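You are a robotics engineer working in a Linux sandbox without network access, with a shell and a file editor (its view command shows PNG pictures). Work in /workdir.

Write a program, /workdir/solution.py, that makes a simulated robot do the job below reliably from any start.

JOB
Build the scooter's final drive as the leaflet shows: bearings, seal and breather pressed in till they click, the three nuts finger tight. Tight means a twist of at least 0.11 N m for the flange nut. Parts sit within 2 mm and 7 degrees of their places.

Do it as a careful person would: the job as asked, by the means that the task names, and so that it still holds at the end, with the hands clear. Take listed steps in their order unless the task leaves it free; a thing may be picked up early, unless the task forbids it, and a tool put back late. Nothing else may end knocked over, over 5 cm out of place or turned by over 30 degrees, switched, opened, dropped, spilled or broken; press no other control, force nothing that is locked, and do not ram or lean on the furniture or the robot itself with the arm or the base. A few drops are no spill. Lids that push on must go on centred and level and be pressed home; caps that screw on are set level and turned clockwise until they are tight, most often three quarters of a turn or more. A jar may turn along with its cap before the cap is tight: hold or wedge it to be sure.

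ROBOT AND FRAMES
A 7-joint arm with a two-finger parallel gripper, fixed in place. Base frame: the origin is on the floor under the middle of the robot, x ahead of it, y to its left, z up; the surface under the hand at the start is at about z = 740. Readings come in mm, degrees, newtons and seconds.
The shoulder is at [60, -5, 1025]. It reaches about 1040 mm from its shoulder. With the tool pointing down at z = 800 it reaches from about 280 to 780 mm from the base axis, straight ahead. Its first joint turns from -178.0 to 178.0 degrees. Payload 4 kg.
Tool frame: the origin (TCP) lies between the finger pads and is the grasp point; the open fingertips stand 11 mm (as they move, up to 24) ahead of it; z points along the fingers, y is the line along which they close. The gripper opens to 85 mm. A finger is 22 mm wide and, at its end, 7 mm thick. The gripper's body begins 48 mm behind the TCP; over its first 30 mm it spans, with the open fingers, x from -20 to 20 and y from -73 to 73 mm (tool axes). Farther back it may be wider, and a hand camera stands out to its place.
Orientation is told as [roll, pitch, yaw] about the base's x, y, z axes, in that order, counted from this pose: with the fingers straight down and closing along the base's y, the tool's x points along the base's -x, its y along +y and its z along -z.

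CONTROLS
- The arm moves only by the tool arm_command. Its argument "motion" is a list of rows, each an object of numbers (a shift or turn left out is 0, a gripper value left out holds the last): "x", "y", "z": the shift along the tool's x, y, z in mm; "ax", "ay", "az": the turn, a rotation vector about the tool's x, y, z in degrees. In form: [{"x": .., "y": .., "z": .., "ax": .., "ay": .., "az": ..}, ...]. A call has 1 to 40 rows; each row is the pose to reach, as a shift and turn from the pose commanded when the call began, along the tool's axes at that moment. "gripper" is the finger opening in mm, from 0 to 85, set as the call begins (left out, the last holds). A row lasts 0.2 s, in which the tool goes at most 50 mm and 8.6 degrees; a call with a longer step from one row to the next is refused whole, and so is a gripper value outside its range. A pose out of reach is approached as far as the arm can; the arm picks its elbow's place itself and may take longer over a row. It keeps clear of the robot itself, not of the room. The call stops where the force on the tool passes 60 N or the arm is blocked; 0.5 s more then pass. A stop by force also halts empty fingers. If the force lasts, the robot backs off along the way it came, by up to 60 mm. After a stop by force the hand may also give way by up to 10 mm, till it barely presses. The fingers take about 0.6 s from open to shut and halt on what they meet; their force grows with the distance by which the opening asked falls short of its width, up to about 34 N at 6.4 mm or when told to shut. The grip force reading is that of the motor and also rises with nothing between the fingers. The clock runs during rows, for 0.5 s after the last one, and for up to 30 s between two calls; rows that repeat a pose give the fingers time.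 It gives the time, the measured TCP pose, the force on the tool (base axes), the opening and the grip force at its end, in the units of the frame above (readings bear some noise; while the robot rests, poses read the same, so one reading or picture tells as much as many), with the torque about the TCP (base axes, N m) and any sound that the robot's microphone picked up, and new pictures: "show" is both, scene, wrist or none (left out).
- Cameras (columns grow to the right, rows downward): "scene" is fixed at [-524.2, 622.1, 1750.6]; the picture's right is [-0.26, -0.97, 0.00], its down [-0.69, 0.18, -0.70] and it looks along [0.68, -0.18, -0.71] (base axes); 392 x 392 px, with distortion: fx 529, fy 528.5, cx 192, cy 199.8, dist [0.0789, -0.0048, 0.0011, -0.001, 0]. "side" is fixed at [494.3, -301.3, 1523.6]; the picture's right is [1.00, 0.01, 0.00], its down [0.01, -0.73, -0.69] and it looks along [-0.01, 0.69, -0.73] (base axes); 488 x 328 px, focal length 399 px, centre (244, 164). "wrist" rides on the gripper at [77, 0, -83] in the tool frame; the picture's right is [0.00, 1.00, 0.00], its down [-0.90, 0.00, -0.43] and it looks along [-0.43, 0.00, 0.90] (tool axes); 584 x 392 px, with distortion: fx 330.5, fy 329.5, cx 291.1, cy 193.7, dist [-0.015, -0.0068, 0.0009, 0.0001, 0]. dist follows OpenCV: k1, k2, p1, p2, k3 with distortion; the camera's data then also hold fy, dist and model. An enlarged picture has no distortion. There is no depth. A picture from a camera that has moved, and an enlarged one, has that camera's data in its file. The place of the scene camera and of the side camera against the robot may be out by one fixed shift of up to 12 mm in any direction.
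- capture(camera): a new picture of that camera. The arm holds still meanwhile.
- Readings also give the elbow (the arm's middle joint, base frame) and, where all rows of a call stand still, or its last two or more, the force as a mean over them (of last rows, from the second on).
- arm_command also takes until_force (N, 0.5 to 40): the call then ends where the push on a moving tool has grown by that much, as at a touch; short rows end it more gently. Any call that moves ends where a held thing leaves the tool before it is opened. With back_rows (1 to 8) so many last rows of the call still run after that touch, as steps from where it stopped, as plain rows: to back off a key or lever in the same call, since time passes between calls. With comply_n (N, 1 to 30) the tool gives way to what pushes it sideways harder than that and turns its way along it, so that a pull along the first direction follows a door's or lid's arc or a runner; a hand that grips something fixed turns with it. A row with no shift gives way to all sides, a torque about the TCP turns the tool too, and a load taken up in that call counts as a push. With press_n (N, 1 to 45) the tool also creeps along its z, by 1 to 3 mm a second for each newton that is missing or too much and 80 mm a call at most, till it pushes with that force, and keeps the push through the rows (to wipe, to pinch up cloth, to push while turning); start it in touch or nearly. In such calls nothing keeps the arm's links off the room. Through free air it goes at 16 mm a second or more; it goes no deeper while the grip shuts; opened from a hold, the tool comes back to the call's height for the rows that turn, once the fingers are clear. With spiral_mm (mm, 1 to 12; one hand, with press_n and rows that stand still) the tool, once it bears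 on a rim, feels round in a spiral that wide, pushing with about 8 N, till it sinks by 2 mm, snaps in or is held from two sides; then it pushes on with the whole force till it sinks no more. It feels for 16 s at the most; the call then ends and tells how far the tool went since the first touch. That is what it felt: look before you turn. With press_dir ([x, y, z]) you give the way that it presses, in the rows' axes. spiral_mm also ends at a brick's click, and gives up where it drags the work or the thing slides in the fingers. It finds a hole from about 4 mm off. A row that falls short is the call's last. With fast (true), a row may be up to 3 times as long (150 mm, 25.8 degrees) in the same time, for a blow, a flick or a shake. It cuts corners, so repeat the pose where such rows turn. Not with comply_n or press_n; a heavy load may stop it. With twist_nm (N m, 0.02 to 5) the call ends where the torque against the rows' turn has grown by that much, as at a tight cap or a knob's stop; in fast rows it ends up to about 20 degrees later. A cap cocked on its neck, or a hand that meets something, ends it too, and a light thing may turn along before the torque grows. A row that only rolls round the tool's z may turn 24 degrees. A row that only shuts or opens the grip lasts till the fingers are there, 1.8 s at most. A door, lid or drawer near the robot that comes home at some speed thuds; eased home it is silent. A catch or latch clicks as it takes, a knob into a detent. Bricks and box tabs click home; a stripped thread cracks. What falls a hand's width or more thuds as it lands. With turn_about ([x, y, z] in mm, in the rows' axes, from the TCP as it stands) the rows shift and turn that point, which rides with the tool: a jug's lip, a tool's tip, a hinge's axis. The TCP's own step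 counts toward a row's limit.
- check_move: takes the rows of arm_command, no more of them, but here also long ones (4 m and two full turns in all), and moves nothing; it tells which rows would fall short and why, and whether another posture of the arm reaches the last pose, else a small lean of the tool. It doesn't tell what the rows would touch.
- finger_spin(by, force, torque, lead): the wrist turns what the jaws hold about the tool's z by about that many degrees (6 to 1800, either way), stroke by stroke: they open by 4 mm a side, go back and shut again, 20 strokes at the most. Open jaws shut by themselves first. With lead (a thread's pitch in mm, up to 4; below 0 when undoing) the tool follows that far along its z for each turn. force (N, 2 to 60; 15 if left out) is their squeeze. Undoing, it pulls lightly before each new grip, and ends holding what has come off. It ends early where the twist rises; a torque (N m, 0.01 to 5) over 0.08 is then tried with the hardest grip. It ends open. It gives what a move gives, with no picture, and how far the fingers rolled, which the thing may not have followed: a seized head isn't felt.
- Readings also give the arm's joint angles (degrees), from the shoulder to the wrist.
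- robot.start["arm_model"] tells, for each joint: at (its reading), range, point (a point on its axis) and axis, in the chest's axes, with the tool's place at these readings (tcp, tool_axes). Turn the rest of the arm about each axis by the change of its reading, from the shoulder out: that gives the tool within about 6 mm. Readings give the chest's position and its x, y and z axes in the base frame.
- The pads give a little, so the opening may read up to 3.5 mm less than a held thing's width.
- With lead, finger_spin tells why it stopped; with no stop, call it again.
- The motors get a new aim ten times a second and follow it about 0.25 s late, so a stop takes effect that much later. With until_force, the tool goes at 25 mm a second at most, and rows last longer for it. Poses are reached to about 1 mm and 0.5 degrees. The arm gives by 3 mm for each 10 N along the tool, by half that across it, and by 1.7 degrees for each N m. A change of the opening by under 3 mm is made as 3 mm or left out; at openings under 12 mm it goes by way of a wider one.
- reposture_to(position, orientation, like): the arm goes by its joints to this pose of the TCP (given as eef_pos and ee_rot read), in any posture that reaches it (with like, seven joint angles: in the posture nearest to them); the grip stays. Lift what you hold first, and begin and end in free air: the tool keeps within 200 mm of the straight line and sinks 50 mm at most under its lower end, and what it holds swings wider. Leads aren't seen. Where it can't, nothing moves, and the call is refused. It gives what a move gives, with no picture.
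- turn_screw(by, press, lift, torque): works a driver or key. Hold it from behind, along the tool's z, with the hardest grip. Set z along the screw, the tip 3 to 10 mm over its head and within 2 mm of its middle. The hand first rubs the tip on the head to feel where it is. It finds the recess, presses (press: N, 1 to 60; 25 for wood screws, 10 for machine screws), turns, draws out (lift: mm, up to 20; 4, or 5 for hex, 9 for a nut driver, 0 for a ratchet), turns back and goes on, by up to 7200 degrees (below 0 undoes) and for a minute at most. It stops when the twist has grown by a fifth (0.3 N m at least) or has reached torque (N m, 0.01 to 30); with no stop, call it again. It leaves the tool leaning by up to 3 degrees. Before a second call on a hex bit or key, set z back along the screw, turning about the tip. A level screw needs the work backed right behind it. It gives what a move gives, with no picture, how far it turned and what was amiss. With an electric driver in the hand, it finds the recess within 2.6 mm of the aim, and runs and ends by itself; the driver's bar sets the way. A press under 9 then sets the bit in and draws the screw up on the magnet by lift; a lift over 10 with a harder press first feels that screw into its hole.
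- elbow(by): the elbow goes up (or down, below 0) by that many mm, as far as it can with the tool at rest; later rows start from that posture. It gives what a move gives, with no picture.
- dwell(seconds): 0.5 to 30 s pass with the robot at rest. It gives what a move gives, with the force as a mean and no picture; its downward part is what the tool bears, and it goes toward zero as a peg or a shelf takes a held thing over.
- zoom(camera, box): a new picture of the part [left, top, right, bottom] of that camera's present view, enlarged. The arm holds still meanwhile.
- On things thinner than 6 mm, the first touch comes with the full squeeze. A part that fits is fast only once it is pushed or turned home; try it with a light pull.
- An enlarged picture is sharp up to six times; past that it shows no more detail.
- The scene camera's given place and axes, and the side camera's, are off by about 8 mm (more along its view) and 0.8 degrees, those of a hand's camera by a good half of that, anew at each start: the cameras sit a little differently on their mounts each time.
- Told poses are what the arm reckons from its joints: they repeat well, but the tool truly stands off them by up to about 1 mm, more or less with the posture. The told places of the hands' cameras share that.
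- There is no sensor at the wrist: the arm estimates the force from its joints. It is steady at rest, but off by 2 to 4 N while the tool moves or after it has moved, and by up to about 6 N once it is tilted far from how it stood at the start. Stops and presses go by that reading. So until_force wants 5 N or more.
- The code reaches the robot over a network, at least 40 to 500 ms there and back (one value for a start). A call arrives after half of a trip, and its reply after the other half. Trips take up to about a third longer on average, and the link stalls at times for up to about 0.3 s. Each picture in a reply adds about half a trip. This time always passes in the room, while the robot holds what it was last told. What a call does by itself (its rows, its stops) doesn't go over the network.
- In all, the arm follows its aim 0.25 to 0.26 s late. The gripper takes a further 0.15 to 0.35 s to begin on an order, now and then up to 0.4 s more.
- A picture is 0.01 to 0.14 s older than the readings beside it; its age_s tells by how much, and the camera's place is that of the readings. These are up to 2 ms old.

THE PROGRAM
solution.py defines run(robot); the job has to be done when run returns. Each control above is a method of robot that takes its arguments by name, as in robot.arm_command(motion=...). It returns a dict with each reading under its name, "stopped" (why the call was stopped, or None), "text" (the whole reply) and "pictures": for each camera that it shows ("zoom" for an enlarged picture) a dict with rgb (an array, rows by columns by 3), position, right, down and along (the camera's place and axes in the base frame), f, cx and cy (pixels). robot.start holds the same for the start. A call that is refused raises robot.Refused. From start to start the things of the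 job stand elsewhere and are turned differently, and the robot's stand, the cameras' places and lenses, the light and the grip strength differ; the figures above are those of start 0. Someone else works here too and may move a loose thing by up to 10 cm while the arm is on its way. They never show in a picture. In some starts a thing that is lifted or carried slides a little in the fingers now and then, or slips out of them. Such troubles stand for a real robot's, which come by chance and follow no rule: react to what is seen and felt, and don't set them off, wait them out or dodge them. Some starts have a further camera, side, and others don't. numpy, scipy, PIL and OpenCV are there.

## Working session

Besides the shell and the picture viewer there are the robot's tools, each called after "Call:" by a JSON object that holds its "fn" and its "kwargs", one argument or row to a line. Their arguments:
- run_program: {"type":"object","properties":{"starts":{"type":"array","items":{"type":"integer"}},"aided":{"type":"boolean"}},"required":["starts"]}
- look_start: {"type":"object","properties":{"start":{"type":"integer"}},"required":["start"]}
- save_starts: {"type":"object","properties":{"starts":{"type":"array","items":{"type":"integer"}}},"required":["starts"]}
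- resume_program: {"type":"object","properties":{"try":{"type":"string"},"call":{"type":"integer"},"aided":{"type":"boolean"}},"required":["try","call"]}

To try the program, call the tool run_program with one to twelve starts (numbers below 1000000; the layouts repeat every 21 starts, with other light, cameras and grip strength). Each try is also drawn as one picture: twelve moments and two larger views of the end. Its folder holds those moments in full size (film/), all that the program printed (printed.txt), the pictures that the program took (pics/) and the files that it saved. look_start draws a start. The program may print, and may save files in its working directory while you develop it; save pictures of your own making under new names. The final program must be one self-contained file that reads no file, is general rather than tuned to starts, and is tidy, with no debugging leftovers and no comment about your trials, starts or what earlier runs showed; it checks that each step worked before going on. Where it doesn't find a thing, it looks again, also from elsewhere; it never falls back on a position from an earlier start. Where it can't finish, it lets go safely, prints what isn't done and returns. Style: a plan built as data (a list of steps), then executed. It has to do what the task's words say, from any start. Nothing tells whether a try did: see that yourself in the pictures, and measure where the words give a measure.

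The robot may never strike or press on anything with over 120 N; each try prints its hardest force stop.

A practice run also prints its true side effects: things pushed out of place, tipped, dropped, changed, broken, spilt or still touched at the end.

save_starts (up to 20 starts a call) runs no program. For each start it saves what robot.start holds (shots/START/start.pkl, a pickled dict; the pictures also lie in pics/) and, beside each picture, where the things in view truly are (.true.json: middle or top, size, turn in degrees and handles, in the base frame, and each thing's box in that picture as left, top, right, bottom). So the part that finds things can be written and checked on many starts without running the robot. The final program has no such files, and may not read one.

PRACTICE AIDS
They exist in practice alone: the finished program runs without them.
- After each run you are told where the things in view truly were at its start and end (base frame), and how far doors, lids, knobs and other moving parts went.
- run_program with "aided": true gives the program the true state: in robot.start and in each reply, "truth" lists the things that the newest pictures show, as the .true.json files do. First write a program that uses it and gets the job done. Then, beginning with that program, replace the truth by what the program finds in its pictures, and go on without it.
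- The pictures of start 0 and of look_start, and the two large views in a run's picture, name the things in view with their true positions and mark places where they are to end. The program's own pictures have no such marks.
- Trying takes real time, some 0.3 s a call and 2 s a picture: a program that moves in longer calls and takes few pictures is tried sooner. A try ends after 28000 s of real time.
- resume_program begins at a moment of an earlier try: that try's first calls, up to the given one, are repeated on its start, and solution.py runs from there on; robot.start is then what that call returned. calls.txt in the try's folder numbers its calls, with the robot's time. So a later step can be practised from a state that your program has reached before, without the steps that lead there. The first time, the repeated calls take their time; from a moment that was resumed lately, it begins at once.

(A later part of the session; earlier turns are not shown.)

```bash
cd /workdir; cat dev/arm.py
```

```text
# ---------------------------------------------------------------- moving the arm

SHOULDER = np.array([60.0, 0.0, 1025.0])
WRIST_BEHIND_TCP, ARM_SPAN, MOST_TWIST = 312.0, 712.0, 155.0
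FRAME = np.array([584, 392])
LENS = 330.0, np.array([291.1, 193.7])
HAND_BODY = np.array([[(-20, 0, -78), (20, 73, -48)], [(-45, 0, -190), (45, 48, -78)],
                      [(40, 0, -115), (100, 48, -68)]], float)


class Trouble(Exception):
    """A step went wrong; the text says how."""


class Shortfall(Trouble):
    """The arm's joints didn't let it reach a pose."""


def bearing_of(point):
    return np.degrees(np.arctan2(point[1] - SHOULDER[1], point[0] - SHOULDER[0]))


def range_of(point):
    return float(norm(point[:2] - SHOULDER[:2]))


def polar(pose):
    """Bearing, range, height, wrist roll (0 with the camera outward), pitch and roll of the hand."""
    point, (yaw, pitch, roll) = pose[:3, 3], hand_angles(pose)
    return np.array([bearing_of(point), range_of(point), point[2],
                     wrap(yaw - bearing_of(point) + 180), pitch, roll])


def from_polar(bearing, distance, height, twist=0.0, pitch=0.0, roll=0.0):
    point = SHOULDER * (1, 1, 0) + distance * heading(bearing) + height * UP
    return hand_pose(point, bearing + twist - 180, pitch, roll)


def stretch(pose):
    return norm(pose[:3, 3] - WRIST_BEHIND_TCP * pose[:3, 2] - SHOULDER)


def reachable(pose):
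    return stretch(pose) <= ARM_SPAN and abs(polar(pose)[3]) <= MOST_TWIST


def lean_of(pose):
    return 180 - tilt_of(pose)


def hand_boxes(opening):
    """Boxes round the half of the hand on the tool's +y side."""
    return np.vstack([finger_boxes(opening), HAND_BODY])


def lowest(pose, opening):
    """The height of the hand's lowest corner."""
    upward = pose[2, 0], -abs(pose[2, 1]), pose[2, 2]
    return pose[2, 3] + (hand_boxes(opening) * upward).min(1).sum(1).min()


def clearance(pose, opening, points):
    """The least distance from the hand to the points."""
    local = apply(inv(pose), points)
    local[:, 1] = abs(local[:, 1])
    boxes = hand_boxes(opening)
    outside = np.maximum(np.maximum(boxes[:, :1] - local, local - boxes[:, 1:]), 0)
    return np.sqrt((outside * outside).sum(2).min(initial=1e4))


class Arm:
    """The robot's controls in terms of poses in the base frame."""

    def __init__(self, robot):
        self.robot, self.correction = robot, np.eye(4)
        self.pose, self.holding, self.clicked = np.eye(4), None, False
        self.note(robot.start)

    def note(self, reply):
        """Take in a reply. self.pose is the commanded pose, which under a load is not the measured one."""
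        self.reply, self.opening = reply, reply["opening"]
        self.measured = hand_pose(reply["eef_pos"], *reply["ee_rot"][::-1])
        self.clicked |= any(sound in str(reply.get("heard")) for sound in ("snap", "click"))
        astray = norm(self.measured[:3, 3] - self.pose[:3, 3]) > 2.5 and norm(reply["contact_force"]) < 4.5
        self.fell_short = "out of reach" in reply["text"]
        if reply["stopped"] or self.fell_short or astray:
            self.pose = self.measured

    def call(self, control, goal=None, **arguments):
        """Use a control that ends at the goal, or where it pleases; tell why it was stopped, if it was."""
        try:
            reply = getattr(self.robot, control)(**arguments)
        except self.robot.Refused as refusal:
            self.note(self.robot.dwell(seconds=0.5))
            self.pose = self.measured
            raise Trouble(f"the robot refused a move ({refusal})") from None
        self.pose = hand_pose(reply["eef_pos"], *reply["ee_rot"][::-1]) if goal is None else goal
        self.note(reply)
        return reply["stopped"]

    def grips(self, width):
        """Whether the fingers bear on something of that width."""
        return abs(self.opening - width + 0.5) < 3 and self.reply["gripper_force"] > 0.8

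    def follow(self, way, **options):
        """Go through the poses. Only a touch that was asked for may end the way early."""
        while way:
            leg, way = way[:20], way[20:]
            rows = []
            for pose in leg:
                step = inv(self.pose) @ pose
                turn = Rotation.from_matrix(step[:3, :3]).as_rotvec(degrees=True)
                rows.append(dict(zip(("x", "y", "z", "ax", "ay", "az"), map(float, [*step[:3, 3], *turn]))))
            stopped = self.call("arm_command", leg[-1], motion=rows, **options) or ""
            if self.holding and ("held thing" in stopped or not self.grips(self.holding)):
                self.holding = None
                raise Trouble("the part slipped out of the fingers")
            if stopped and "held thing" not in stopped and not {"until_force", "press_n"} & set(options):
                raise Trouble(f"the arm {stopped}")
            if stopped:
                break
            if self.fell_short:
                raise Shortfall("the arm fell short of a pose")

    def go_home(self, bearing):
        """Take the usual posture, high over the bench, with the elbow up."""
        self.call("reposture_to", position=from_polar(bearing, 480, 1100)[:3, 3].tolist(),
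                  orientation=[0, 25.5, float(wrap(bearing - 180))], like=[float(bearing), 0, 0, 95, 0, 60, 0])

    def move(self, *goals, stride=40.0, **options):
        """Go to each goal in turn, swinging round the shoulder rather than across it."""
        way, here = [], polar(self.pose)
        for goal in goals:
            change = polar(goal) - here
            length = norm([np.radians(change[0]) * (here[1] + max(change[1], 0)), *change[1:3]])
            turn = np.hypot(abs(change[0] + change[3]) + abs(change[5]), change[4])
            count = int(np.ceil(max(length / stride, turn / 8, 1)))
            way += [from_polar(*(here + change * (k + 1) / count)) for k in range(count)]
            here = here + change
        self.follow(way + way[-1:], **options)

    def lift(self, rise, **options):
        self.move(shifted(self.pose, rise * UP), **options)

    def roll(self, angle, sink=0.0, notch=23.5, **options):
        """Let the fingers move, then turn about the tool's axis, clockwise as seen from the wrist."""
        shares = np.linspace(0, 1, int(np.ceil(abs(angle) / notch)) + 1)
        self.follow([self.pose @ pose_of(sink * share * UP, angle * share) for share in shares], **options)

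    def fingers(self, opening):
        self.holding = None
        self.follow([self.pose] * 3, gripper=float(opening))

    def press(self, force, rows=8, **options):
        """Push straight down, ease off again, and tell the pose reached under the load."""
        self.follow([self.pose] * rows, press_n=float(force), press_dir=(-self.pose[2, :3]).tolist(), **options)
        deepest = self.pose = self.measured
        for _ in range(5):
            load = self.reply["contact_force"][2]
            if load < 4:
                break
            self.lift(load / 1.8, stride=8)
        self.pose = self.measured
        return deepest

    def picture(self, box):
        reply = self.robot.zoom(camera="wrist", box=[int(round(side)) for side in box])
        view = View(reply["pictures"]["zoom"], self.opening, self.correction)
        self.pose = view.hand
        return view

    def look_at(self, points, margin):
        """An enlarged picture that holds the points with a margin (mm) round them."""
        local = apply(inv(self.pose @ MOUNT @ self.correction), np.atleast_2d(points))
        depth = np.maximum(local[:, 2:], 40)
        low, high = (np.clip((local[:, :2] + side) / depth * LENS[0] + LENS[1], 0, FRAME)
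                     for side in (-margin, margin))
        low, high = low.min(0), high.max(0)
        size = FRAME * max(1 / 6, *((high - low) / FRAME))
        corner = np.clip((low + high - size) / 2, 0, FRAME - size)
        return self.picture([*corner, *(corner + size)])
```

```bash
cd /workdir; sed -n 1,430p dev/job.py
```

```text
# ---------------------------------------------------------------- the job

TABLE_Z = 740.8
TABLE, MAT, RACK = 0.0, 4.2, 11.1
CLEAR, NEAR = 110.0, 520.0
PITCH = 1.25
TRIES = 12
LEAN_TO_TAKE, LEAN_TO_SET = 46.0, 60.0
PLATE = np.stack(np.meshgrid(range(-100, 101, 5), range(-65, 66, 5), 11.2), -1).reshape(-1, 3)


@dataclass(frozen=True)
class Grip:
    """How a kind of part is held: the width and spot gripped, and the fingertips' height over its foot."""
    width: float
    tips: float
    spots: tuple = tuple((0, 0, yaw) for yaw in range(0, 360, 15))
    aside: float = 0.0
    floors: tuple = (MAT, TABLE)
    squeeze: float = 85.0


GRIPS = {
    "cover": Grip(22, 45),
    "gasket": Grip(16, -5, spots=((10, -43.55, -4.6), (10, -43.55, 175.4)), floors=(RACK, MAT, TABLE), squeeze=1),
    "large gear": Grip(23, 11.5),
    "small gear": Grip(23, 11),
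    "bearing": Grip(35, 2.2),
    "input shaft": Grip(14.7, 36.8),
    "nut": Grip(14, 3.5, spots=tuple((0, 0, yaw) for yaw in range(0, 360, 60))),
    "breather": Grip(15, 4),
    "collar": Grip(22, 1.2),
    "output shaft": Grip(14.7, 48),
    "countershaft": Grip(14.7, 29),
    "washer": Grip(28, -5.3, floors=(RACK, MAT, TABLE), squeeze=4),
    "seal": Grip(28, 1.2, squeeze=3.5),
    "dowel": Grip(8, 12, aside=3),
}


@dataclass(frozen=True)
class Step:
    """One part to fit. Its foot ends at place (case frame). The heights are counted from there: it starts
    to engage at entry, is let go at release, and stays at rest until the finish brings it home.
    It is lowered with up to push newtons. A gear's teeth go between those of its mate."""
    name: str
    kind: str
    place: tuple
    entry: float
    release: float = 0.0
    rest: float = 0.0
    finish: str = "settle"
    push: float = 10.0
    mate: str = None


PLAN = [
    Step("wide-end bearing", "bearing", (42, 0, 17), 7, release=5, rest=2, finish="press"),
    Step("middle bearing", "bearing", (-2, 0, 17), 7, release=5, rest=2, finish="press"),
    Step("narrow-end bearing", "bearing", (-42, 0, 17), 10, release=10, rest=2, finish="press"),
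    Step("countershaft", "countershaft", (-2, 0, 17.3), 10.7),
    Step("output shaft", "output shaft", (42, 0, 17.5), 10.5),
    Step("large gear", "large gear", (42, 0, 30.7), 67.5, mate="countershaft"),
    Step("collar", "collar", (42, 0, 51), 47),
    Step("input shaft", "input shaft", (-42, 0, 17.7), 11.5),
    Step("small gear", "small gear", (-2, 0, 42.2), 26, mate="input shaft"),
    Step("washer", "washer", (-2, 0, 57.7), 10, release=2),
    Step("first dowel", "dowel", (*DOWEL_HOLES[0], 17.5), 10.5),
    Step("second dowel", "dowel", (*DOWEL_HOLES[1], 17.5), 10.5),
    Step("gasket", "gasket", (0, 0, 28), 58, release=30.5, finish="leave"),
    Step("cover", "cover", (0, 0, 29.5), 68.5),
    Step("first nut", "nut", (*STUDS[0], 72), 14, rest=7, finish="screw"),
    Step("second nut", "nut", (*STUDS[1], 72), 14, rest=7, finish="screw"),
    Step("third nut", "nut", (*STUDS[2], 72), 14, rest=7, finish="screw"),
    Step("seal", "seal", (42, 0, 71.5), 26.5, release=4, rest=2, finish="press"),
    Step("breather", "breather", (*NIPPLE, 72), 8, rest=4, finish="press", push=18),
]


class Part:
    def __init__(self, kind, pose):
        self.kind, self.shape, self.pose = kind, SHAPES[kind], pose

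    @property
    def point(self):
        return self.pose[:3, 3]

    @property
    def middle(self):
        return apply(self.pose, self.shape.height / 2 * UP)

    @property
    def size(self):
        return max(self.shape.radius, self.shape.height / 2)

    @property
    def solids(self):
        return self.shape.solids_at(self.pose)

    def seen_in(self, view):
        return (view.match(self.shape, self.pose)[0] > 0.62 * self.shape.usual
                and view.has_colour(self.shape, self.pose))


def solids_of(parts):
    return np.vstack([np.zeros((0, 6))] + [part.solids for part in parts])


def grasp_pose(grip, spot, lean):
    """The hand's pose in the part's frame: the pads' lowest corners are grip.tips above its foot."""
    along = grip.aside - min(7.5, lean / 3)
    height = grip.tips + (11 + along) * np.sin(np.radians(lean))
    return hand_pose((*spot[:2], height), spot[2], lean) @ pose_of((-along, 0, -tip_reach(grip.width)))


def cross_grasps(shape, pose):
    """Poses of the hand that take a tumbled part across a diameter, each with the width taken and a penalty."""
    for (*_, radius, foot, top), yaw, pitch in itertools.product(shape.solids, range(0, 360, 15), range(0, 360, 5)):
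        level = (foot + top) / 2 + max(0, (top - foot) / 2 - 1.5) * np.cos(np.radians(pitch))
        hand = pose @ hand_pose(level * UP, yaw, pitch)
        if lean_of(hand) <= LEAN_TO_TAKE and reachable(hand):
            for aside, depth in itertools.product((0, -7, 7), (9, 5, 2.5)):
                yield (hand @ pose_of((aside, 0, depth - tip_reach(2 * radius))), 2 * radius,
                       abs(aside) / 14 + (9 - depth) / 8)


def unrest(shape, tilt):
    """A penalty for setting a part down so tilted: it flops upright, lies on its side or goes on its head."""
    return np.interp(tilt, [0, 0.9 * shape.tipping_angle, shape.tipping_angle, 90, 96], [0, 2, 4, 3.5, 6])


def spots_round(point):
    """Spots on the bench to search for a part that fell at the point, the nearest first."""
    steps = list(itertools.product(range(-3, 4), repeat=2)) @ (180 * heading(bearing_of(point) + np.array([0, 60])))
    return [point + step for step in sorted(steps, key=norm) if norm(step) < 500 and 330 < range_of(point + step) < 950]


def bearing_of_mats(picture):
    """The bearing of the blue mats in a fixed camera's picture, or None."""
    hsv = cv2.cvtColor(np.ascontiguousarray(picture["rgb"], np.uint8), cv2.COLOR_RGB2HSV)
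    rows, columns = np.nonzero(cv2.inRange(hsv, (98, 85, 60), (120, 255, 255)))
    rays = (np.outer(columns - picture["cx"], picture["right"]) + np.outer(rows - picture["cy"], picture["down"])
            + picture["f"] * np.array(picture["along"]))
    eye = np.array(picture["position"])
    spots = (eye + rays * (TABLE_Z - eye[2]) / rays[:, 2:] - SHOULDER)[:, :2]
    spots = spots[abs(norm(spots, axis=1) - 575) < 225]
    if len(spots) < 500:
        return None
    return float(np.percentile(np.degrees(np.arctan2(spots[:, 1], spots[:, 0])), [5, 95]).mean())


def strain(pose):
    """A penalty for a pose of the hand that twists the wrist or bends it back, or stretches or folds the arm."""
    twist, span, backward = abs(polar(pose)[3]), stretch(pose), -pose[:3, 2] @ heading(bearing_of(pose[:3, 3]))
    return (twist / 150 + max(0, twist - MOST_TWIST) + 20 * max(0, backward - 0.45)
            + max(0, span - ARM_SPAN, (330 - span) / 20))


class Job:
    """Loose parts are known in the base frame, built ones in the case's, the held one in the hand's."""

    def __init__(self, robot):
        self.robot, self.arm = robot, Arm(robot)
        self.case = self.leaflet = None
        self.loose, self.built, self.bumps = [], {}, []
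        self.held = self.placed = self.taken_from = self.lost_near = None
        self.under, self.offset = 24.0, np.zeros(3)

    # ---- what is known of the scene

    @property
    def floor(self):
        return TABLE_Z if self.case is None else self.case[2, 3]

    def assembly(self):
        return [Part("case", self.case)] + [Part(p.kind, self.case @ p.pose) for p in self.built.values()]

    def missing(self, kind):
        """How many parts of the kind the plan needs beyond the known ones."""
        needed = sum(step.kind == kind and step.name not in self.built for step in PLAN)
        return needed - sum(part.kind == kind for part in self.loose)

    def obstacles(self, near, reach=130):
        parts = self.assembly() + self.loose + ([] if self.leaflet is None else [Part("leaflet", self.leaflet)])
        points = np.vstack([apply(part.pose, part.shape.skin) for part in parts]
                           + [apply(self.case, PLATE)] + self.bumps)
        return points[norm(points[:, :2] - near[:2], axis=1) < reach]

    def note_bump(self):
        """Keep in mind that something is in the way where the fingertips are."""
        self.bumps += [apply(self.arm.measured, (x, side * (self.arm.opening / 2 + 4), tip_reach(self.arm.opening)))
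                       for x in (-8, 0, 8) for side in (-1, 1)]

    def look(self, points, margin):
        view = self.arm.look_at(points, margin)
        view.solids = solids_of(self.assembly()[1:])
        return view

    def on_case(self, part):
        return bool((abs(apply(inv(self.case), part.point)[:2]) < (100, 65)).all())

    # ---- getting about

    def aloft(self, pose, under=24.0):
        """The pose at the height where a thing that hangs so far under the TCP clears all parts."""
        return shifted(pose, (self.floor + CLEAR + under - pose[2, 3]) * UP)

    def travel(self, goal, under=24.0, **options):
        """Up, across at the nearer of the two ranges, and down. The fingers move only once they are up."""
        here, there = polar(self.arm.pose), polar(goal)
        height = self.floor + CLEAR + under
        way = []
        if abs(here[0] - there[0]) > 0.5 or norm(np.delete(here - there, 2)) > 8:
            if here[2] < height - 2:
                here[2] = height
                way.append(from_polar(*here))
                if options:
                    self.arm.move(way.pop())
            if max(stretch(from_polar(*between)) for between in np.linspace(here, there, 9)) > ARM_SPAN + 10:
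                way += [from_polar(end[0], NEAR, max(end[2], height), *end[3:]) for end in (here, there)]
            elif abs(here[1] - there[1]) > 40 and abs(here[0] - there[0]) > 5:
                near, far = (there, here) if there[1] < here[1] else (here, there)
                way.append(from_polar(far[0], near[1], max(near[2], height), *near[3:]))
            if there[2] < height - 2:
                there[2] = height
                way.append(from_polar(*there))
        self.arm.move(*way, goal, **options)

    def lean_over(self, goal, **options):
        """Travel to a pose in which the hand leans, turning the wrist first while it is upright."""
        bearing, _, _, twist, *_ = polar(goal)
        self.travel(self.aloft(from_polar(bearing, NEAR, 0, twist), self.under), self.under, **options)
        self.travel(goal, self.under)

    def unwind(self):
        """Draw the hand in and up as far as it goes, and bring the joints back to their usual posture."""
        bearing, _, _, *turns = polar(self.arm.pose)
        with suppress(Shortfall):
            self.travel(from_polar(bearing, NEAR, self.floor + 260, *turns), self.under)
        self.arm.go_home(bearing)

    def station(self, bearing, distance=587.0):
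        """A high pose from which the camera looks straight down."""
        return from_polar(bearing, distance, self.floor + 371, 0, 25.5)

    def view_from(self, point, twist, height, margin):
        """A picture of the point from the side on which that twist of the wrist puts the camera."""
        aside = 0.45 * (height + 84 - point[2] + self.floor) - 77
        spot = point + aside * heading(bearing_of(point) + twist)
        for distance in np.arange(range_of(spot), 0, -10):
            pose = from_polar(bearing_of(spot), distance, self.floor + height, twist)
            if reachable(pose):
                self.travel(pose)
                return self.look(point, margin)

    def hover_over(self, part):
        distance = range_of(part.point)
        for lean in range(0, 50, 5):
            pose = from_polar(bearing_of(part.point) - np.degrees(45 / distance), distance - 45 - lean,
                              self.floor + CLEAR + 24, 0, lean)
            if reachable(pose):
                break
        self.travel(pose)

    # ---- finding things

    def find_case(self):
        arm, shape = self.arm, SHAPES["case"]
        guesses = (bearing_of_mats(picture) for name, picture in self.robot.start["pictures"].items()
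                   if name != "wrist")
        first = next((guess for guess in guesses if guess is not None), bearing_of(arm.pose[:3, 3]))
        arm.go_home(first)
        for turn in (0, 25, -25, 50, -50, 75, -75):
            arm.move(self.station(first + turn))
            found = detect([arm.picture((87, 60, 497, 335))], shape, [TABLE_Z], 1, ())
            if found and abs(range_of(found[0][:3, 3]) - 560) < 200:
                self.case = found[0]
                return
        raise Trouble("the gear case is nowhere to be seen")

    def calibrate(self):
        arm, centre = self.arm, self.case[:3, 3] + 33 * UP
        bearing, distance = bearing_of(centre), range_of(centre)
        stations = [from_polar(bearing, distance - 33, self.floor + 190, 0, 25.5)]
        for twist, turn, nearer in ((-120, 0, -20), (-40, 3.5, 0), (40, -3.5, 0), (120, 0, 20)):
            stations.append(from_polar(bearing + turn, distance - nearer, self.floor + 160, twist))
        views = []
        for station in stations:
            arm.move(station)
            views.append(arm.look_at(centre, 85))
        arm.correction, self.case = calibrate(views, self.case)
        return min(view.match(SHAPES["case"], self.case)[0] for view in views) > 0.55

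    def find_leaflet(self):
        bearing, shape = bearing_of(self.case[:3, 3]), SHAPES["leaflet"]
        self.travel(self.station(bearing))
        view = self.arm.picture((0, 0, *FRAME))
        pose = scan(view, shape, pose_of(self.case[:3, 3] + 150 * heading(bearing), bearing), 110, 28)
        pose = fit([view], shape, pose, (9, 9, 0, 0, 0, 5), reaches=(6, 3, 2))
        self.leaflet = pose if view.match(shape, pose)[0] > 0.6 else None

    def take_stock(self, views):
        """Look in the pictures for each part that the plan still needs and that isn't known."""
        for kind, grip in GRIPS.items():
            missing = self.missing(kind)
            if missing > 0:
                taken = solids_of(self.assembly() + self.loose)
                for view in views:
                    view.solids = taken[taken[:, 5] > self.floor + 20]
                floors = [self.floor + level for level in grip.floors]
                self.loose += [Part(kind, pose) for pose in detect(views, SHAPES[kind], floors, missing, taken)]

    def survey(self, turns=(22, 44, 0, -22, -44)):
        views = []
        for turn in turns:
            self.travel(self.station(bearing_of(self.case[:3, 3]) + turn), gripper=85.0)
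            views += [self.arm.picture((116, top, 468, top + 236)) for top in (0, 156)]
        self.take_stock(views)

    def get_ready(self):
        """Find the case, calibrate the hand camera on it, and take stock of the bench."""
        for _ in range(3):
            self.case, self.arm.correction = None, np.eye(4)
            self.find_case()
            if self.calibrate():
                self.find_leaflet()
                self.survey()
                return
        raise Trouble("the views of the gear case don't agree")

    def views_over(self, point):
        views = []
        for side in (-1, 1):
            distance = min(range_of(point) - 25, 740)
            self.travel(from_polar(bearing_of(point) + side * np.degrees(35 / distance), distance,
                                   self.floor + 230, 0, 25.5), gripper=85.0)
            views.append(self.arm.look_at(point, 140))
        return views

    def find_fallen(self, kind, point):
        """The pose of a part that lies any way up near the point, borne out by close pictures; or None."""
        shape, known = TUMBLED[kind], self.assembly() + self.loose
        scene = self.floor, solids_of(known)
        views = self.views_over(point) + [self.view_from(point, twist, 190, 100) for twist in (0, 120, -120)]
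        for view in views:
            view.discount(known)
        for hint in find_tumbled(views, shape, boxes_round(point, shape, *scene), *scene)[:3]:
            if evidence(views, shape, hint) > 0.2:
                middle = apply(hint, shape.middle)
                close = [self.view_from(middle, twist, CLEAR + 34, shape.size + 15) for twist in (-120, 0, 120)]
                for view in close:
                    view.discount(known)
                close += views[:2]
                poses = find_tumbled(close, shape, [(middle, np.full(3, shape.size / 2))], *scene)
                pose = max(poses + [sharpen(close, shape, hint)], key=lambda pose: evidence(close, shape, pose))
                if evidence(close, shape, pose) > 0.5 * shape.usual:
                    return levelled(shape, pose)
        return None

    def check_case(self, view):
        """Bring the case's pose up to date; tell whether the picture shows it there."""
        target = self.built.get("cover", Part("case", np.eye(4)))
        pose = self.case @ target.pose
        pose = fit([view], target.shape, scan(view, target.shape, pose, 2), (2, 2, 0, 0, 0, 1))
        if view.match(target.shape, pose)[0] < 0.28:
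            return False
        self.case = pose @ inv(target.pose)
        return True

    def find_case_again(self):
        target, bearing = self.built.get("cover", Part("case", np.eye(4))), bearing_of(self.case[:3, 3])
        for turn in (0, 8, -8):
            self.travel(self.station(bearing + turn), self.under)
            view = self.arm.look_at(self.case[:3, 3], 200)
            for pose in detect([view], target.shape, [self.floor + target.point[2]], 1, ()):
                self.case = pose @ inv(target.pose)
                return

    def locate(self, part, view, reach, floors=()):
        """Bring a loose part's pose up to date from a close picture; a part that has gone is sought."""
        view.solids = solids_of(other for other in self.assembly() + self.loose if other is not part)
        shape, turn = part.shape, 3 if part.shape.period == 360 or reach < 5 else 180
        starts = [shifted(part.pose, (self.floor + level - part.point[2]) * UP) for level in floors]
        part.pose = best_of([view], shape, [fit([view], shape, scan(view, shape, start, reach, turn),
                                                (3, 3, 0, 0, 0, 10)) for start in starts or [part.pose]])
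        if not part.seen_in(view):
            self.loose.remove(part)
            self.take_stock(self.views_over(part.point))
            if self.missing(part.kind):
                self.lost_near = part.point
            raise Trouble(f"the {part.kind} is no longer where it was")

    def settle_floor(self, part, views):
        """Tell from two pictures what the part stands on."""
        sight = views[-1].eye - apply(part.pose, part.shape.height * UP)
        choices = [fit(views, part.shape, shifted(part.pose, sight / sight[2] * (self.floor + level - part.point[2])),
                       (2, 2, 0, 0, 0, 3)) for level in GRIPS[part.kind].floors]
        part.pose = fit(views[-1:], part.shape, best_of(views, part.shape, choices, 0.15), (1, 1, 0, 0, 0, 3))

    # ---- planning

    def goal_yaws(self, step, part_yaw):
        """The turns of the part, in the case's frame, that suit this step."""
        period = SHAPES[step.kind].period
        if period == 360:
            return [0.0]
        if step.mate is None:
            return np.arange(0, 360, 15.0) + part_yaw
        mate = self.built[step.mate]
        toward = 0 if mate.point[0] > step.place[0] else 180
        phase = 0.5 - (yaw_of(mate.pose) - toward - 180) / mate.shape.period
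        return toward + (phase + np.arange(round(360 / period))) * period

    def best_turn(self, held, frame, yaws, release, under):
        """Of the turns for setting a held part down in the frame, the best for the hand, after its merit."""
        width, points = GRIPS[held.kind].width, self.obstacles(frame[:3, 3])
        options = []
        for yaw in yaws:
            hand = frame @ pose_of(yaw=yaw) @ inv(held.pose)
            room = min(clearance(shifted(hand, (release + rise) * UP), width + spare, points)
                       for rise, spare in ((4, 0), (4, 6), (20, 6)))
            options.append((min(room, 5) - strain(self.aloft(hand, under)), yaw))
        return max(options)

    def plan_placing(self, step, held, under):
        yaws = self.goal_yaws(step, yaw_of(held.pose))
        return self.best_turn(held, self.case @ pose_of(step.place), yaws, step.release, under)
```

```bash
cd /workdir; sed -n 431,860p dev/job.py
```

```text
    def plan_grasp(self, step, part):
        """The hand's pose in the part's frame, and how far the part then hangs under the TCP."""
        grip, points = GRIPS[part.kind], self.obstacles(part.point)
        options = []
        for spot in grip.spots:
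            for lean in range(0, 46, 3):
                grasp = grasp_pose(grip, spot, lean)
                hand, under = part.pose @ grasp, max(24, grasp[2, 3])
                if reachable(hand) and reachable(self.aloft(hand, under)):
                    room = min(clearance(shifted(hand, rise * UP), grip.width + 9, points) for rise in (3, 30, 80))
                    options.append((min(room, 4) - lean / 12 - strain(hand), grasp, under))
                    if room > 3.5:
                        break
        if not options:
            raise Trouble(f"the {part.kind} is out of reach")
        options.sort(key=lambda option: -option[0])
        if part.shape.period == 360:
            options = options[:30]
            options.sort(key=lambda option: -option[0]
                         - self.plan_placing(step, Part(part.kind, inv(option[1])), option[2])[0])
        return options[0][1:]

    def approach(self, shape, hand):
        """The last poses on the way to a tumbled part: straight down, then along the fingers."""
        before = hand @ pose_of((0, 0, -shape.size - 6))
        return [shifted(before, 60 * UP), shifted(before, 25 * UP), before, (before + hand) / 2, hand]

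    def plan_cross_grasp(self, shape, pose):
        """The hand's pose and the width for taking a tumbled part so that it can be turned toward upright."""
        skin = apply(pose, shape.skin)
        points, ground = np.vstack([self.obstacles(pose[:3, 3], 220), skin]), min(skin[:, 2].min(), self.floor + MAT)
        options = []
        for hand, width, penalty in cross_grasps(shape, pose):
            left = tilt_of(FINGERS_DOWN @ inv(hand) @ pose) - LEAN_TO_TAKE
            options.append((-penalty - unrest(shape, left) - lean_of(hand) / 80 - strain(hand), hand, width))
        best = (-np.inf, None, None)
        for merit, hand, width in sorted(options, key=lambda option: -option[0]):
            if merit > best[0]:
                room = min(lowest(hand, width + 9) - ground,
                           *(clearance(step, width + 9, points) for step in self.approach(shape, hand)))
                merit -= np.interp(room, [-20, 0, 1, 3.5], [30, 10, 2.5, 0])
                best = max(best, (merit, hand, width), key=lambda option: option[0])
        if best[1] is None:
            raise Trouble("the fallen part is out of reach")
        return best[1:]

    def plan_setting_down(self, shape, in_hand, width):
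        """The hand's pose that has a tumbled part on its old spot, as nearly upright as may be."""
        spot, hanging = self.taken_from[:3, 3], FINGERS_DOWN @ in_hand
        points, hinge, options = self.obstacles(spot, 220), unit(np.cross(hanging[:3, 2], UP)), []
        for lean, yaw in itertools.product(np.linspace(0, min(LEAN_TO_SET, tilt_of(hanging)), 7), range(0, 360, 15)):
            hand = pose_of(yaw=yaw) @ nudged(FINGERS_DOWN, [0, 0, 0, *(lean * hinge)])
            pose = hand @ in_hand
            foot = apply(pose, shape.skin)[:, 2].min()
            drop = max(0, foot + 2 - lowest(hand, width + 9))
            hand = shifted(hand, spot - (*pose[:2, 3], foot - drop))
            room = min(clearance(shifted(hand, rise * UP), width + 9, points) for rise in (0, 25, 60))
            lengthwise = abs(pose[:3, 2] @ heading(bearing_of(spot)))
            options.append((np.interp(room, [0, 1, 4], [-10, -3, 0]) - unrest(shape, tilt_of(pose)) - drop / 12
                            - lengthwise - lean / 80 - strain(hand) - strain(self.aloft(hand, self.under)), hand))
        return max(options, key=lambda option: option[0])[1]

    # ---- handling parts

    def choose(self, step):
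        """The part to take next: one that lies on the case, else the farthest."""
        for look_again in (None, self.survey):
            if look_again:
                look_again()
            parts = [part for part in self.loose if part.kind == step.kind]
            if parts:
                return max(parts, key=lambda part: (self.on_case(part), range_of(part.point)))
        raise Trouble(f"no {step.kind} is to be seen")

    def grip(self, kind, width):
        self.arm.fingers(max(0, width - GRIPS[kind].squeeze))
        if not self.arm.grips(width):
            self.arm.fingers(width + 9)
            raise Trouble(f"the fingers missed the {kind}")
        self.arm.holding = width

    def pick(self, step):
        arm, grip, part = self.arm, GRIPS[step.kind], self.choose(step)
        on_bench = not self.on_case(part)
        self.hover_over(part)
        first = arm.look_at(part.middle, part.size + 20)
        self.locate(part, first, 12, grip.floors if on_bench else ())
        grasp, self.under = self.plan_grasp(step, part)
        rise = min(part.shape.height - grip.tips + 14, 40)
        self.travel(shifted(part.pose @ grasp, rise * UP), gripper=grip.width + 9.0)
        second = arm.look_at(part.middle, part.size + 8)
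        self.locate(part, second, 4)
        if on_bench:
            self.settle_floor(part, [first, second])
        goal = part.pose @ grasp
        arm.move(shifted(goal, (rise - 6) * UP), goal, until_force=7)
        early = arm.measured[2, 3] - goal[2, 3]
        if early > max(2, 1 - grip.tips):
            self.note_bump()
            if grip.tips + early > part.shape.height - 2.5 or early > 6:
                raise Trouble(f"the fingers met something on their way down to the {part.kind}")
            arm.lift(0.7)
        self.locate(part, arm.look_at(part.middle, part.size + 6), 2)
        in_hand = inv(arm.pose) @ part.pose
        in_hand[1, 3] -= (in_hand @ grasp)[1, 3]
        self.grip(part.kind, grip.width)
        self.loose.remove(part)
        self.held = Part(part.kind, in_hand)
        if on_bench:
            self.taken_from = part.pose
        arm.lift(14, stride=5)

    def let_go(self):
        """Open the fingers and raise them clear of the part; tell where it was left."""
        grip, part = GRIPS[self.held.kind], Part(self.held.kind, self.arm.pose @ self.held.pose)
        self.held = None
        self.arm.fingers(grip.width + 6)
        self.arm.lift(min(part.shape.height - grip.tips + 14, 40), stride=10)
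        return part

    def put_back(self):
        """Set the held part down where it was taken from."""
        yaw = 0.0
        if abs(polar(self.taken_from @ inv(self.held.pose))[3]) > MOST_TWIST:
            yaw = self.best_turn(self.held, self.taken_from, range(0, 360, 15), 0, self.under)[1]
        hand = self.taken_from @ pose_of(yaw=yaw) @ inv(self.held.pose)
        self.travel(shifted(hand, 22 * UP), self.under)
        self.arm.move(shifted(hand, 16 * UP), hand, until_force=6)
        self.loose.append(self.let_go())

    def check_hold(self, view, doubt):
        """See how the held part sits: it may have slid along the fingers."""
        shape, pose, axes = self.held.shape, view.hand @ self.held.pose, view.hand[:3, :3]
        slides = np.array([(0, y, z) for y in np.linspace(-1.2, 1.2, 7) for z in np.linspace(-6, 6, 31)])
        scores = view.match(shape, pose, slides @ axes.T, 0.25, 300) * (1 - 0.01 * abs(slides[:, 2]))
        pose = fit([view], shape, shifted(pose, axes @ slides[scores.argmax()]),
                   (3 if doubt else 0.2, 1, 3, 0.1, 0.3, 3), axes)
        self.held.pose = inv(view.hand) @ pose

    def sight_stud(self, step, view):
        """The cover has some play on the studs, so a nut is aimed at the stud itself."""
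        shape, expected = SHAPES["stud"], self.case @ pose_of(step.place)
        if view.share(shape, expected) > 0.8:
            pose = fit([view], shape, scan(view, shape, expected, 1.5), (1, 1, 0, 0, 0, 0))
            if view.match(shape, pose)[0] > 0.45:
                self.offset = (inv(expected) @ pose)[:3, 3]

    def aim(self, step, doubt=False):
        """Look at the held part and its place together."""
        part = Part(step.kind, self.arm.pose @ self.held.pose)
        view = self.look([part.middle, apply(self.case, step.place)], max(45, part.size))
        solids, view.solids = view.solids, view.solids[:0]
        self.check_hold(view, doubt)
        view.solids = np.vstack([solids, part.shape.solids_at(view.hand @ self.held.pose)])
        if not self.check_case(view):
            self.find_case_again()
            raise Trouble("the gear case is no longer where it was")
        if step.kind == "nut":
            self.sight_stud(step, view)

    def place_of(self, step, yaw=0.0, height=0.0):
        """The pose of a part that stands so high over its place."""
        return self.case @ pose_of(step.place + self.offset + height * UP, yaw)

    def hand_at(self, step, yaw, height):
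        return self.place_of(step, yaw, height) @ inv(self.held.pose)

    def height_of(self, step, pose):
        return (inv(self.place_of(step)) @ pose)[2, 3]

    def lower(self, step, yaw, start):
        """Go down to the release height or to a touch; tell how high over its place the part then is."""
        self.arm.move(self.hand_at(step, yaw, start), self.hand_at(step, yaw, step.release or -3),
                      until_force=step.push)
        return self.height_of(step, self.arm.measured @ self.held.pose)

    def mesh(self, step, yaw, height):
        """Turn a gear that has come to rest on its mate's teeth till it goes between them."""
        for turn in np.array([1, -2, 3]) * self.held.shape.period / 4:
            if height > 2.5:
                yaw += turn
                height = self.lower(step, yaw, height + 1.5)
        return yaw, height

    def place(self, step):
        """Bring the held part to its place and let it go there."""
        arm, enough = self.arm, max(step.entry - 5, max(step.release, step.rest) + 2.5)
        yaw = self.plan_placing(step, self.held, self.under)[1]
        headroom = 15 if step.kind == "nut" else 0
        self.travel(self.aloft(self.hand_at(step, yaw, 0), self.under + headroom), self.under)
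        self.aim(step)
        for attempt in range(4):
            arm.move(self.hand_at(step, yaw, step.entry + 5), stride=20)
            self.aim(step, doubt=attempt > 0)
            height = self.lower(step, yaw, step.entry + 2)
            if step.mate and height < enough:
                yaw, height = self.mesh(step, yaw, height)
            if height < enough:
                arm.move(self.hand_at(step, yaw, height + 0.3))
                self.placed = self.let_go()
                return
            arm.lift(5, stride=10)
        self.put_back()
        raise Trouble(f"the {step.kind} doesn't go in")

    # ---- checking and finishing

    def measure(self, step, views, highest):
        """The pose, at or straight over its place, in which the pictures show the placed part best."""
        shape = self.placed.shape
        home = self.place_of(step, yaw_of(inv(self.case) @ self.placed.pose))
        shifts = np.outer(np.arange(-1.6, highest, 0.4), UP)
        turns = np.arange(12) * shape.period / 12 if 0 < shape.period < 360 else [0]
        scores = np.array([sum(view.match(shape, home @ pose_of(yaw=turn), shifts, 0.4) for view in views)
                           for turn in turns])
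        turn, shift = np.unravel_index(scores.argmax(), scores.shape)
        return fit(views, shape, shifted(home @ pose_of(yaw=turns[turn]), shifts[shift]), (0.7, 0.7, 5, 1, 1, 5))

    def gauge(self, step):
        """Look at the placed part, if in doubt from two sides; tell how far it stands above its final height."""
        part, shape, views = self.placed, self.placed.shape, []
        top, margin = part.point + shape.height * UP, max(40, shape.radius + 12)
        for highest, least in ((step.rest + 4, 0.72), (step.entry + 5, 0.5)):
            twist = polar(self.arm.pose)[3]
            if views or norm(self.arm.pose[:3, 3] - top) > 170:
                view = self.view_from(top, twist - np.copysign(80, twist), CLEAR + 34, margin)
            else:
                view = self.look(top, margin)
            solids, view.solids = view.solids, np.vstack([view.solids, part.solids])
            self.check_case(view)
            view.solids = solids_of(self.assembly()) if step.kind == "dowel" else solids
            views = [earlier for earlier in views if earlier.share(shape, part.pose) > 0.25] + [view]
            pose = self.measure(step, views, highest)
            height = self.height_of(step, pose)
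            seen = np.mean([view.match(shape, pose, blur=0.4)[0] for view in views]) > least * shape.usual
            if seen and height < highest - 2.3:
                part.pose = self.place_of(step, yaw_of(inv(self.case) @ pose), height)
                return height
        self.placed, self.lost_near = None, part.point
        raise Trouble(f"the {step.kind} isn't in its place")

    def push_down(self, height, force=None):
        """Touch the placed part with the fingertips, either side of its bore, and push with the force."""
        arm, part = self.arm, self.placed
        opening = 18.0 if part.shape.solids[:, 2].min() > 7 else 0.0
        spot, yaw = part.point + (part.shape.height + 24) * UP, hand_angles(arm.pose)[0]
        points = self.obstacles(spot)
        top = max((hand_pose(spot, yaw + turn) for turn in sorted(range(-90, 91, 15), key=abs)),
                  key=lambda pose: min(clearance(pose, opening, points), 1.5) - 0.1 * strain(pose))
        self.travel(shifted(top, 10 * UP), gripper=opening)
        arm.move(shifted(top, -(max(height, 0) + 5) * UP), until_force=9)
        if force:
            arm.press(force)
        arm.move(shifted(top, 13 * UP), gripper=GRIPS[part.kind].width + 8.0)

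    def take_up_again(self, step):
        self.loose.append(self.placed)
        self.placed = None
        raise Trouble(f"the {step.kind} doesn't go down")

    def leave(self, step, height):
        """Nothing is to be done to a part that lies in its place."""
        if height > 3:
            self.take_up_again(step)

    def settle(self, step, height):
        """Nudge down a part that has hung up."""
        if height > 1.7:
            self.push_down(height)
            self.leave(step, self.gauge(step))

    def press(self, step, height):
        """Push the part down till it clicks."""
        for force in (30, 40, 45):
            if not self.arm.clicked or height > 1.2:
                self.push_down(height, force)
                height = self.gauge(step)
        if height > (1.2 if self.arm.clicked else 0.5):
            self.take_up_again(step)

    def take_hold_of_nut(self):
        """Put the open fingers round two flats, with the wrist wound back."""
        arm, grip = self.arm, GRIPS["nut"]
        holds = [self.placed.pose @ grasp_pose(grip, spot, 0) for spot in grip.spots]
        hold = max(holds, key=lambda pose: wrap(polar(pose)[3] + 180 - MOST_TWIST))
        arm.move(shifted(hold, 22 * UP), gripper=23.0)
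        arm.move(shifted(hold, 14 * UP), hold, until_force=7)
        if arm.measured[2, 3] > hold[2, 3] + 4:
            raise Trouble("the fingers met something on their way down to the nut")

    def run_down(self, angle):
        """Turn the nut by so many degrees, in long strokes with a light grip."""
        arm = self.arm
        while angle > 60:
            if polar(arm.pose)[3] < 0:
                arm.roll(-300, gripper=23.0)
            turn = min(angle, polar(arm.pose)[3] + MOST_TWIST)
            arm.roll(turn, PITCH * turn / 360, gripper=11.0)
            angle -= turn
        arm.fingers(23)

    def tighten(self):
        """Turn the nut till the twist stops a fresh grip at once; tell whether it came to that."""
        for _ in range(10):
            stopped = self.arm.call("finger_spin", by=200, force=15, torque=0.2, lead=PITCH) or ""
            if "twist" in stopped and abs(self.arm.reply["fingers rolled"]) < 10:
                return True
        return False

    def screw(self, step, height):
        """Run the nut down its stud and tighten it by feel."""
        for _ in range(3):
            if height > 1.9:
                self.take_hold_of_nut()
                self.run_down((min(height, step.rest) - 0.8) / PITCH * 360)
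                self.arm.lift(22)
                height = self.gauge(step)
        self.take_hold_of_nut()
        tight = self.tighten()
        self.arm.lift(22)
        self.arm.call("elbow", by=300)
        if self.gauge(step) > 1.2 or not tight:
            raise Trouble("the nut doesn't come tight on the cover")

    # ---- fallen parts

    def bring_back(self, kind, pose):
        """Carry a tumbled part to the spot that it came from, turning it toward upright on the way."""
        arm, shape = self.arm, TUMBLED[kind]
        self.under = 24 + shape.size
        hand, width = self.plan_cross_grasp(shape, pose)
        start, *way = self.approach(shape, hand)
        self.lean_over(start, gripper=width + 9.0)
        arm.move(*way, until_force=7)
        if norm(arm.measured[:3, 3] - hand[:3, 3]) > 2.5:
            self.note_bump()
            arm.lift(1.5)
        self.grip(kind, width)
        in_hand = inv(arm.pose) @ pose
        try:
            arm.lift(14, stride=5)
            goal = self.plan_setting_down(shape, in_hand, width)
            self.lean_over(shifted(goal, 25 * UP))
            arm.move(shifted(goal, 16 * UP), shifted(goal, -2.5 * UP), until_force=6)
            arm.fingers(width + 9)
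            arm.lift(30, stride=10)
        finally:
            arm.holding, self.lost_near = None, apply(arm.pose @ in_hand, shape.middle)

    def seek(self, step):
        """Look for a fallen part, close by and then farther round. Tell False if it had to be moved."""
        point, pose = self.lost_near * (1, 1, 0) + (self.floor + 15) * UP, None
        if step.kind in TUMBLED:
            poses = (self.find_fallen(step.kind, spot) for spot in spots_round(point))
            pose = next((pose for pose in poses if pose is not None), None)
        self.lost_near = None
        if pose is None:
            self.take_stock(self.views_over(point))
            return True
        part, offset = Part(step.kind, pose_of(pose[:3, 3])), (inv(self.place_of(step)) @ pose)[:3, 3]
        if tilt_of(pose) < 8 and norm(offset[:2]) < 2 and offset[2] < step.entry:
            self.placed = part
        elif tilt_of(pose) < 5 and part.point[2] < self.floor + MAT + 3 and not self.on_case(part):
            self.loose.append(part)
        else:
            self.lost_near = part.point
            self.bring_back(step.kind, pose)
        return self.lost_near is None

    # ---- the steps

    def get_clear(self):
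        """Rise after a mishap, and note where a part has fallen."""
        if self.held and not self.arm.holding:
            self.held, self.lost_near = None, self.arm.pose[:3, 3]
        if not self.held and self.arm.reply["gripper_force"] > 2:
            self.arm.fingers(min(self.arm.opening + 8, 85))
        with suppress(Shortfall):
            self.travel(self.aloft(self.arm.pose, self.under), self.under)

    def do(self, step):
        """Fit one part and see that it sits. After a mishap the step is taken up from where it stands."""
        self.offset, self.arm.clicked, mishap = np.zeros(3), False, None
        for _ in range(TRIES):
            try:
                if mishap:
                    self.get_clear()
                if self.lost_near is not None or isinstance(mishap, Shortfall):
                    self.unwind()
                if self.lost_near is not None and not self.seek(step):
                    continue
                if not (self.held or self.placed):
                    self.pick(step)
                if self.held:
                    self.place(step)
                getattr(self, step.finish)(step, self.gauge(step))
            except Trouble as trouble:
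                mishap = trouble
            else:
                yaw = yaw_of(inv(self.case) @ self.placed.pose)
                self.built[step.name], self.placed = Part(step.kind, pose_of(step.place, yaw)), None
                return
        raise mishap

    def withdraw(self):
        """Set down what is still held and raise the hand clear."""
        try:
            if self.arm.holding:
                self.put_back()
            if self.case is not None:
                self.get_clear()
                self.travel(self.station(bearing_of(self.case[:3, 3])))
        except Trouble as trouble:
            print(f"The hand could not withdraw: {trouble}.")


def run(robot):
    job = Job(robot)
    try:
        job.get_ready()
        for step in PLAN:
            job.do(step)
    except Trouble as trouble:
        left = ", ".join(step.name for step in PLAN if step.name not in job.built)
        print(f"Stopped because {trouble}. Not done: {left}.")
    job.withdraw()
```

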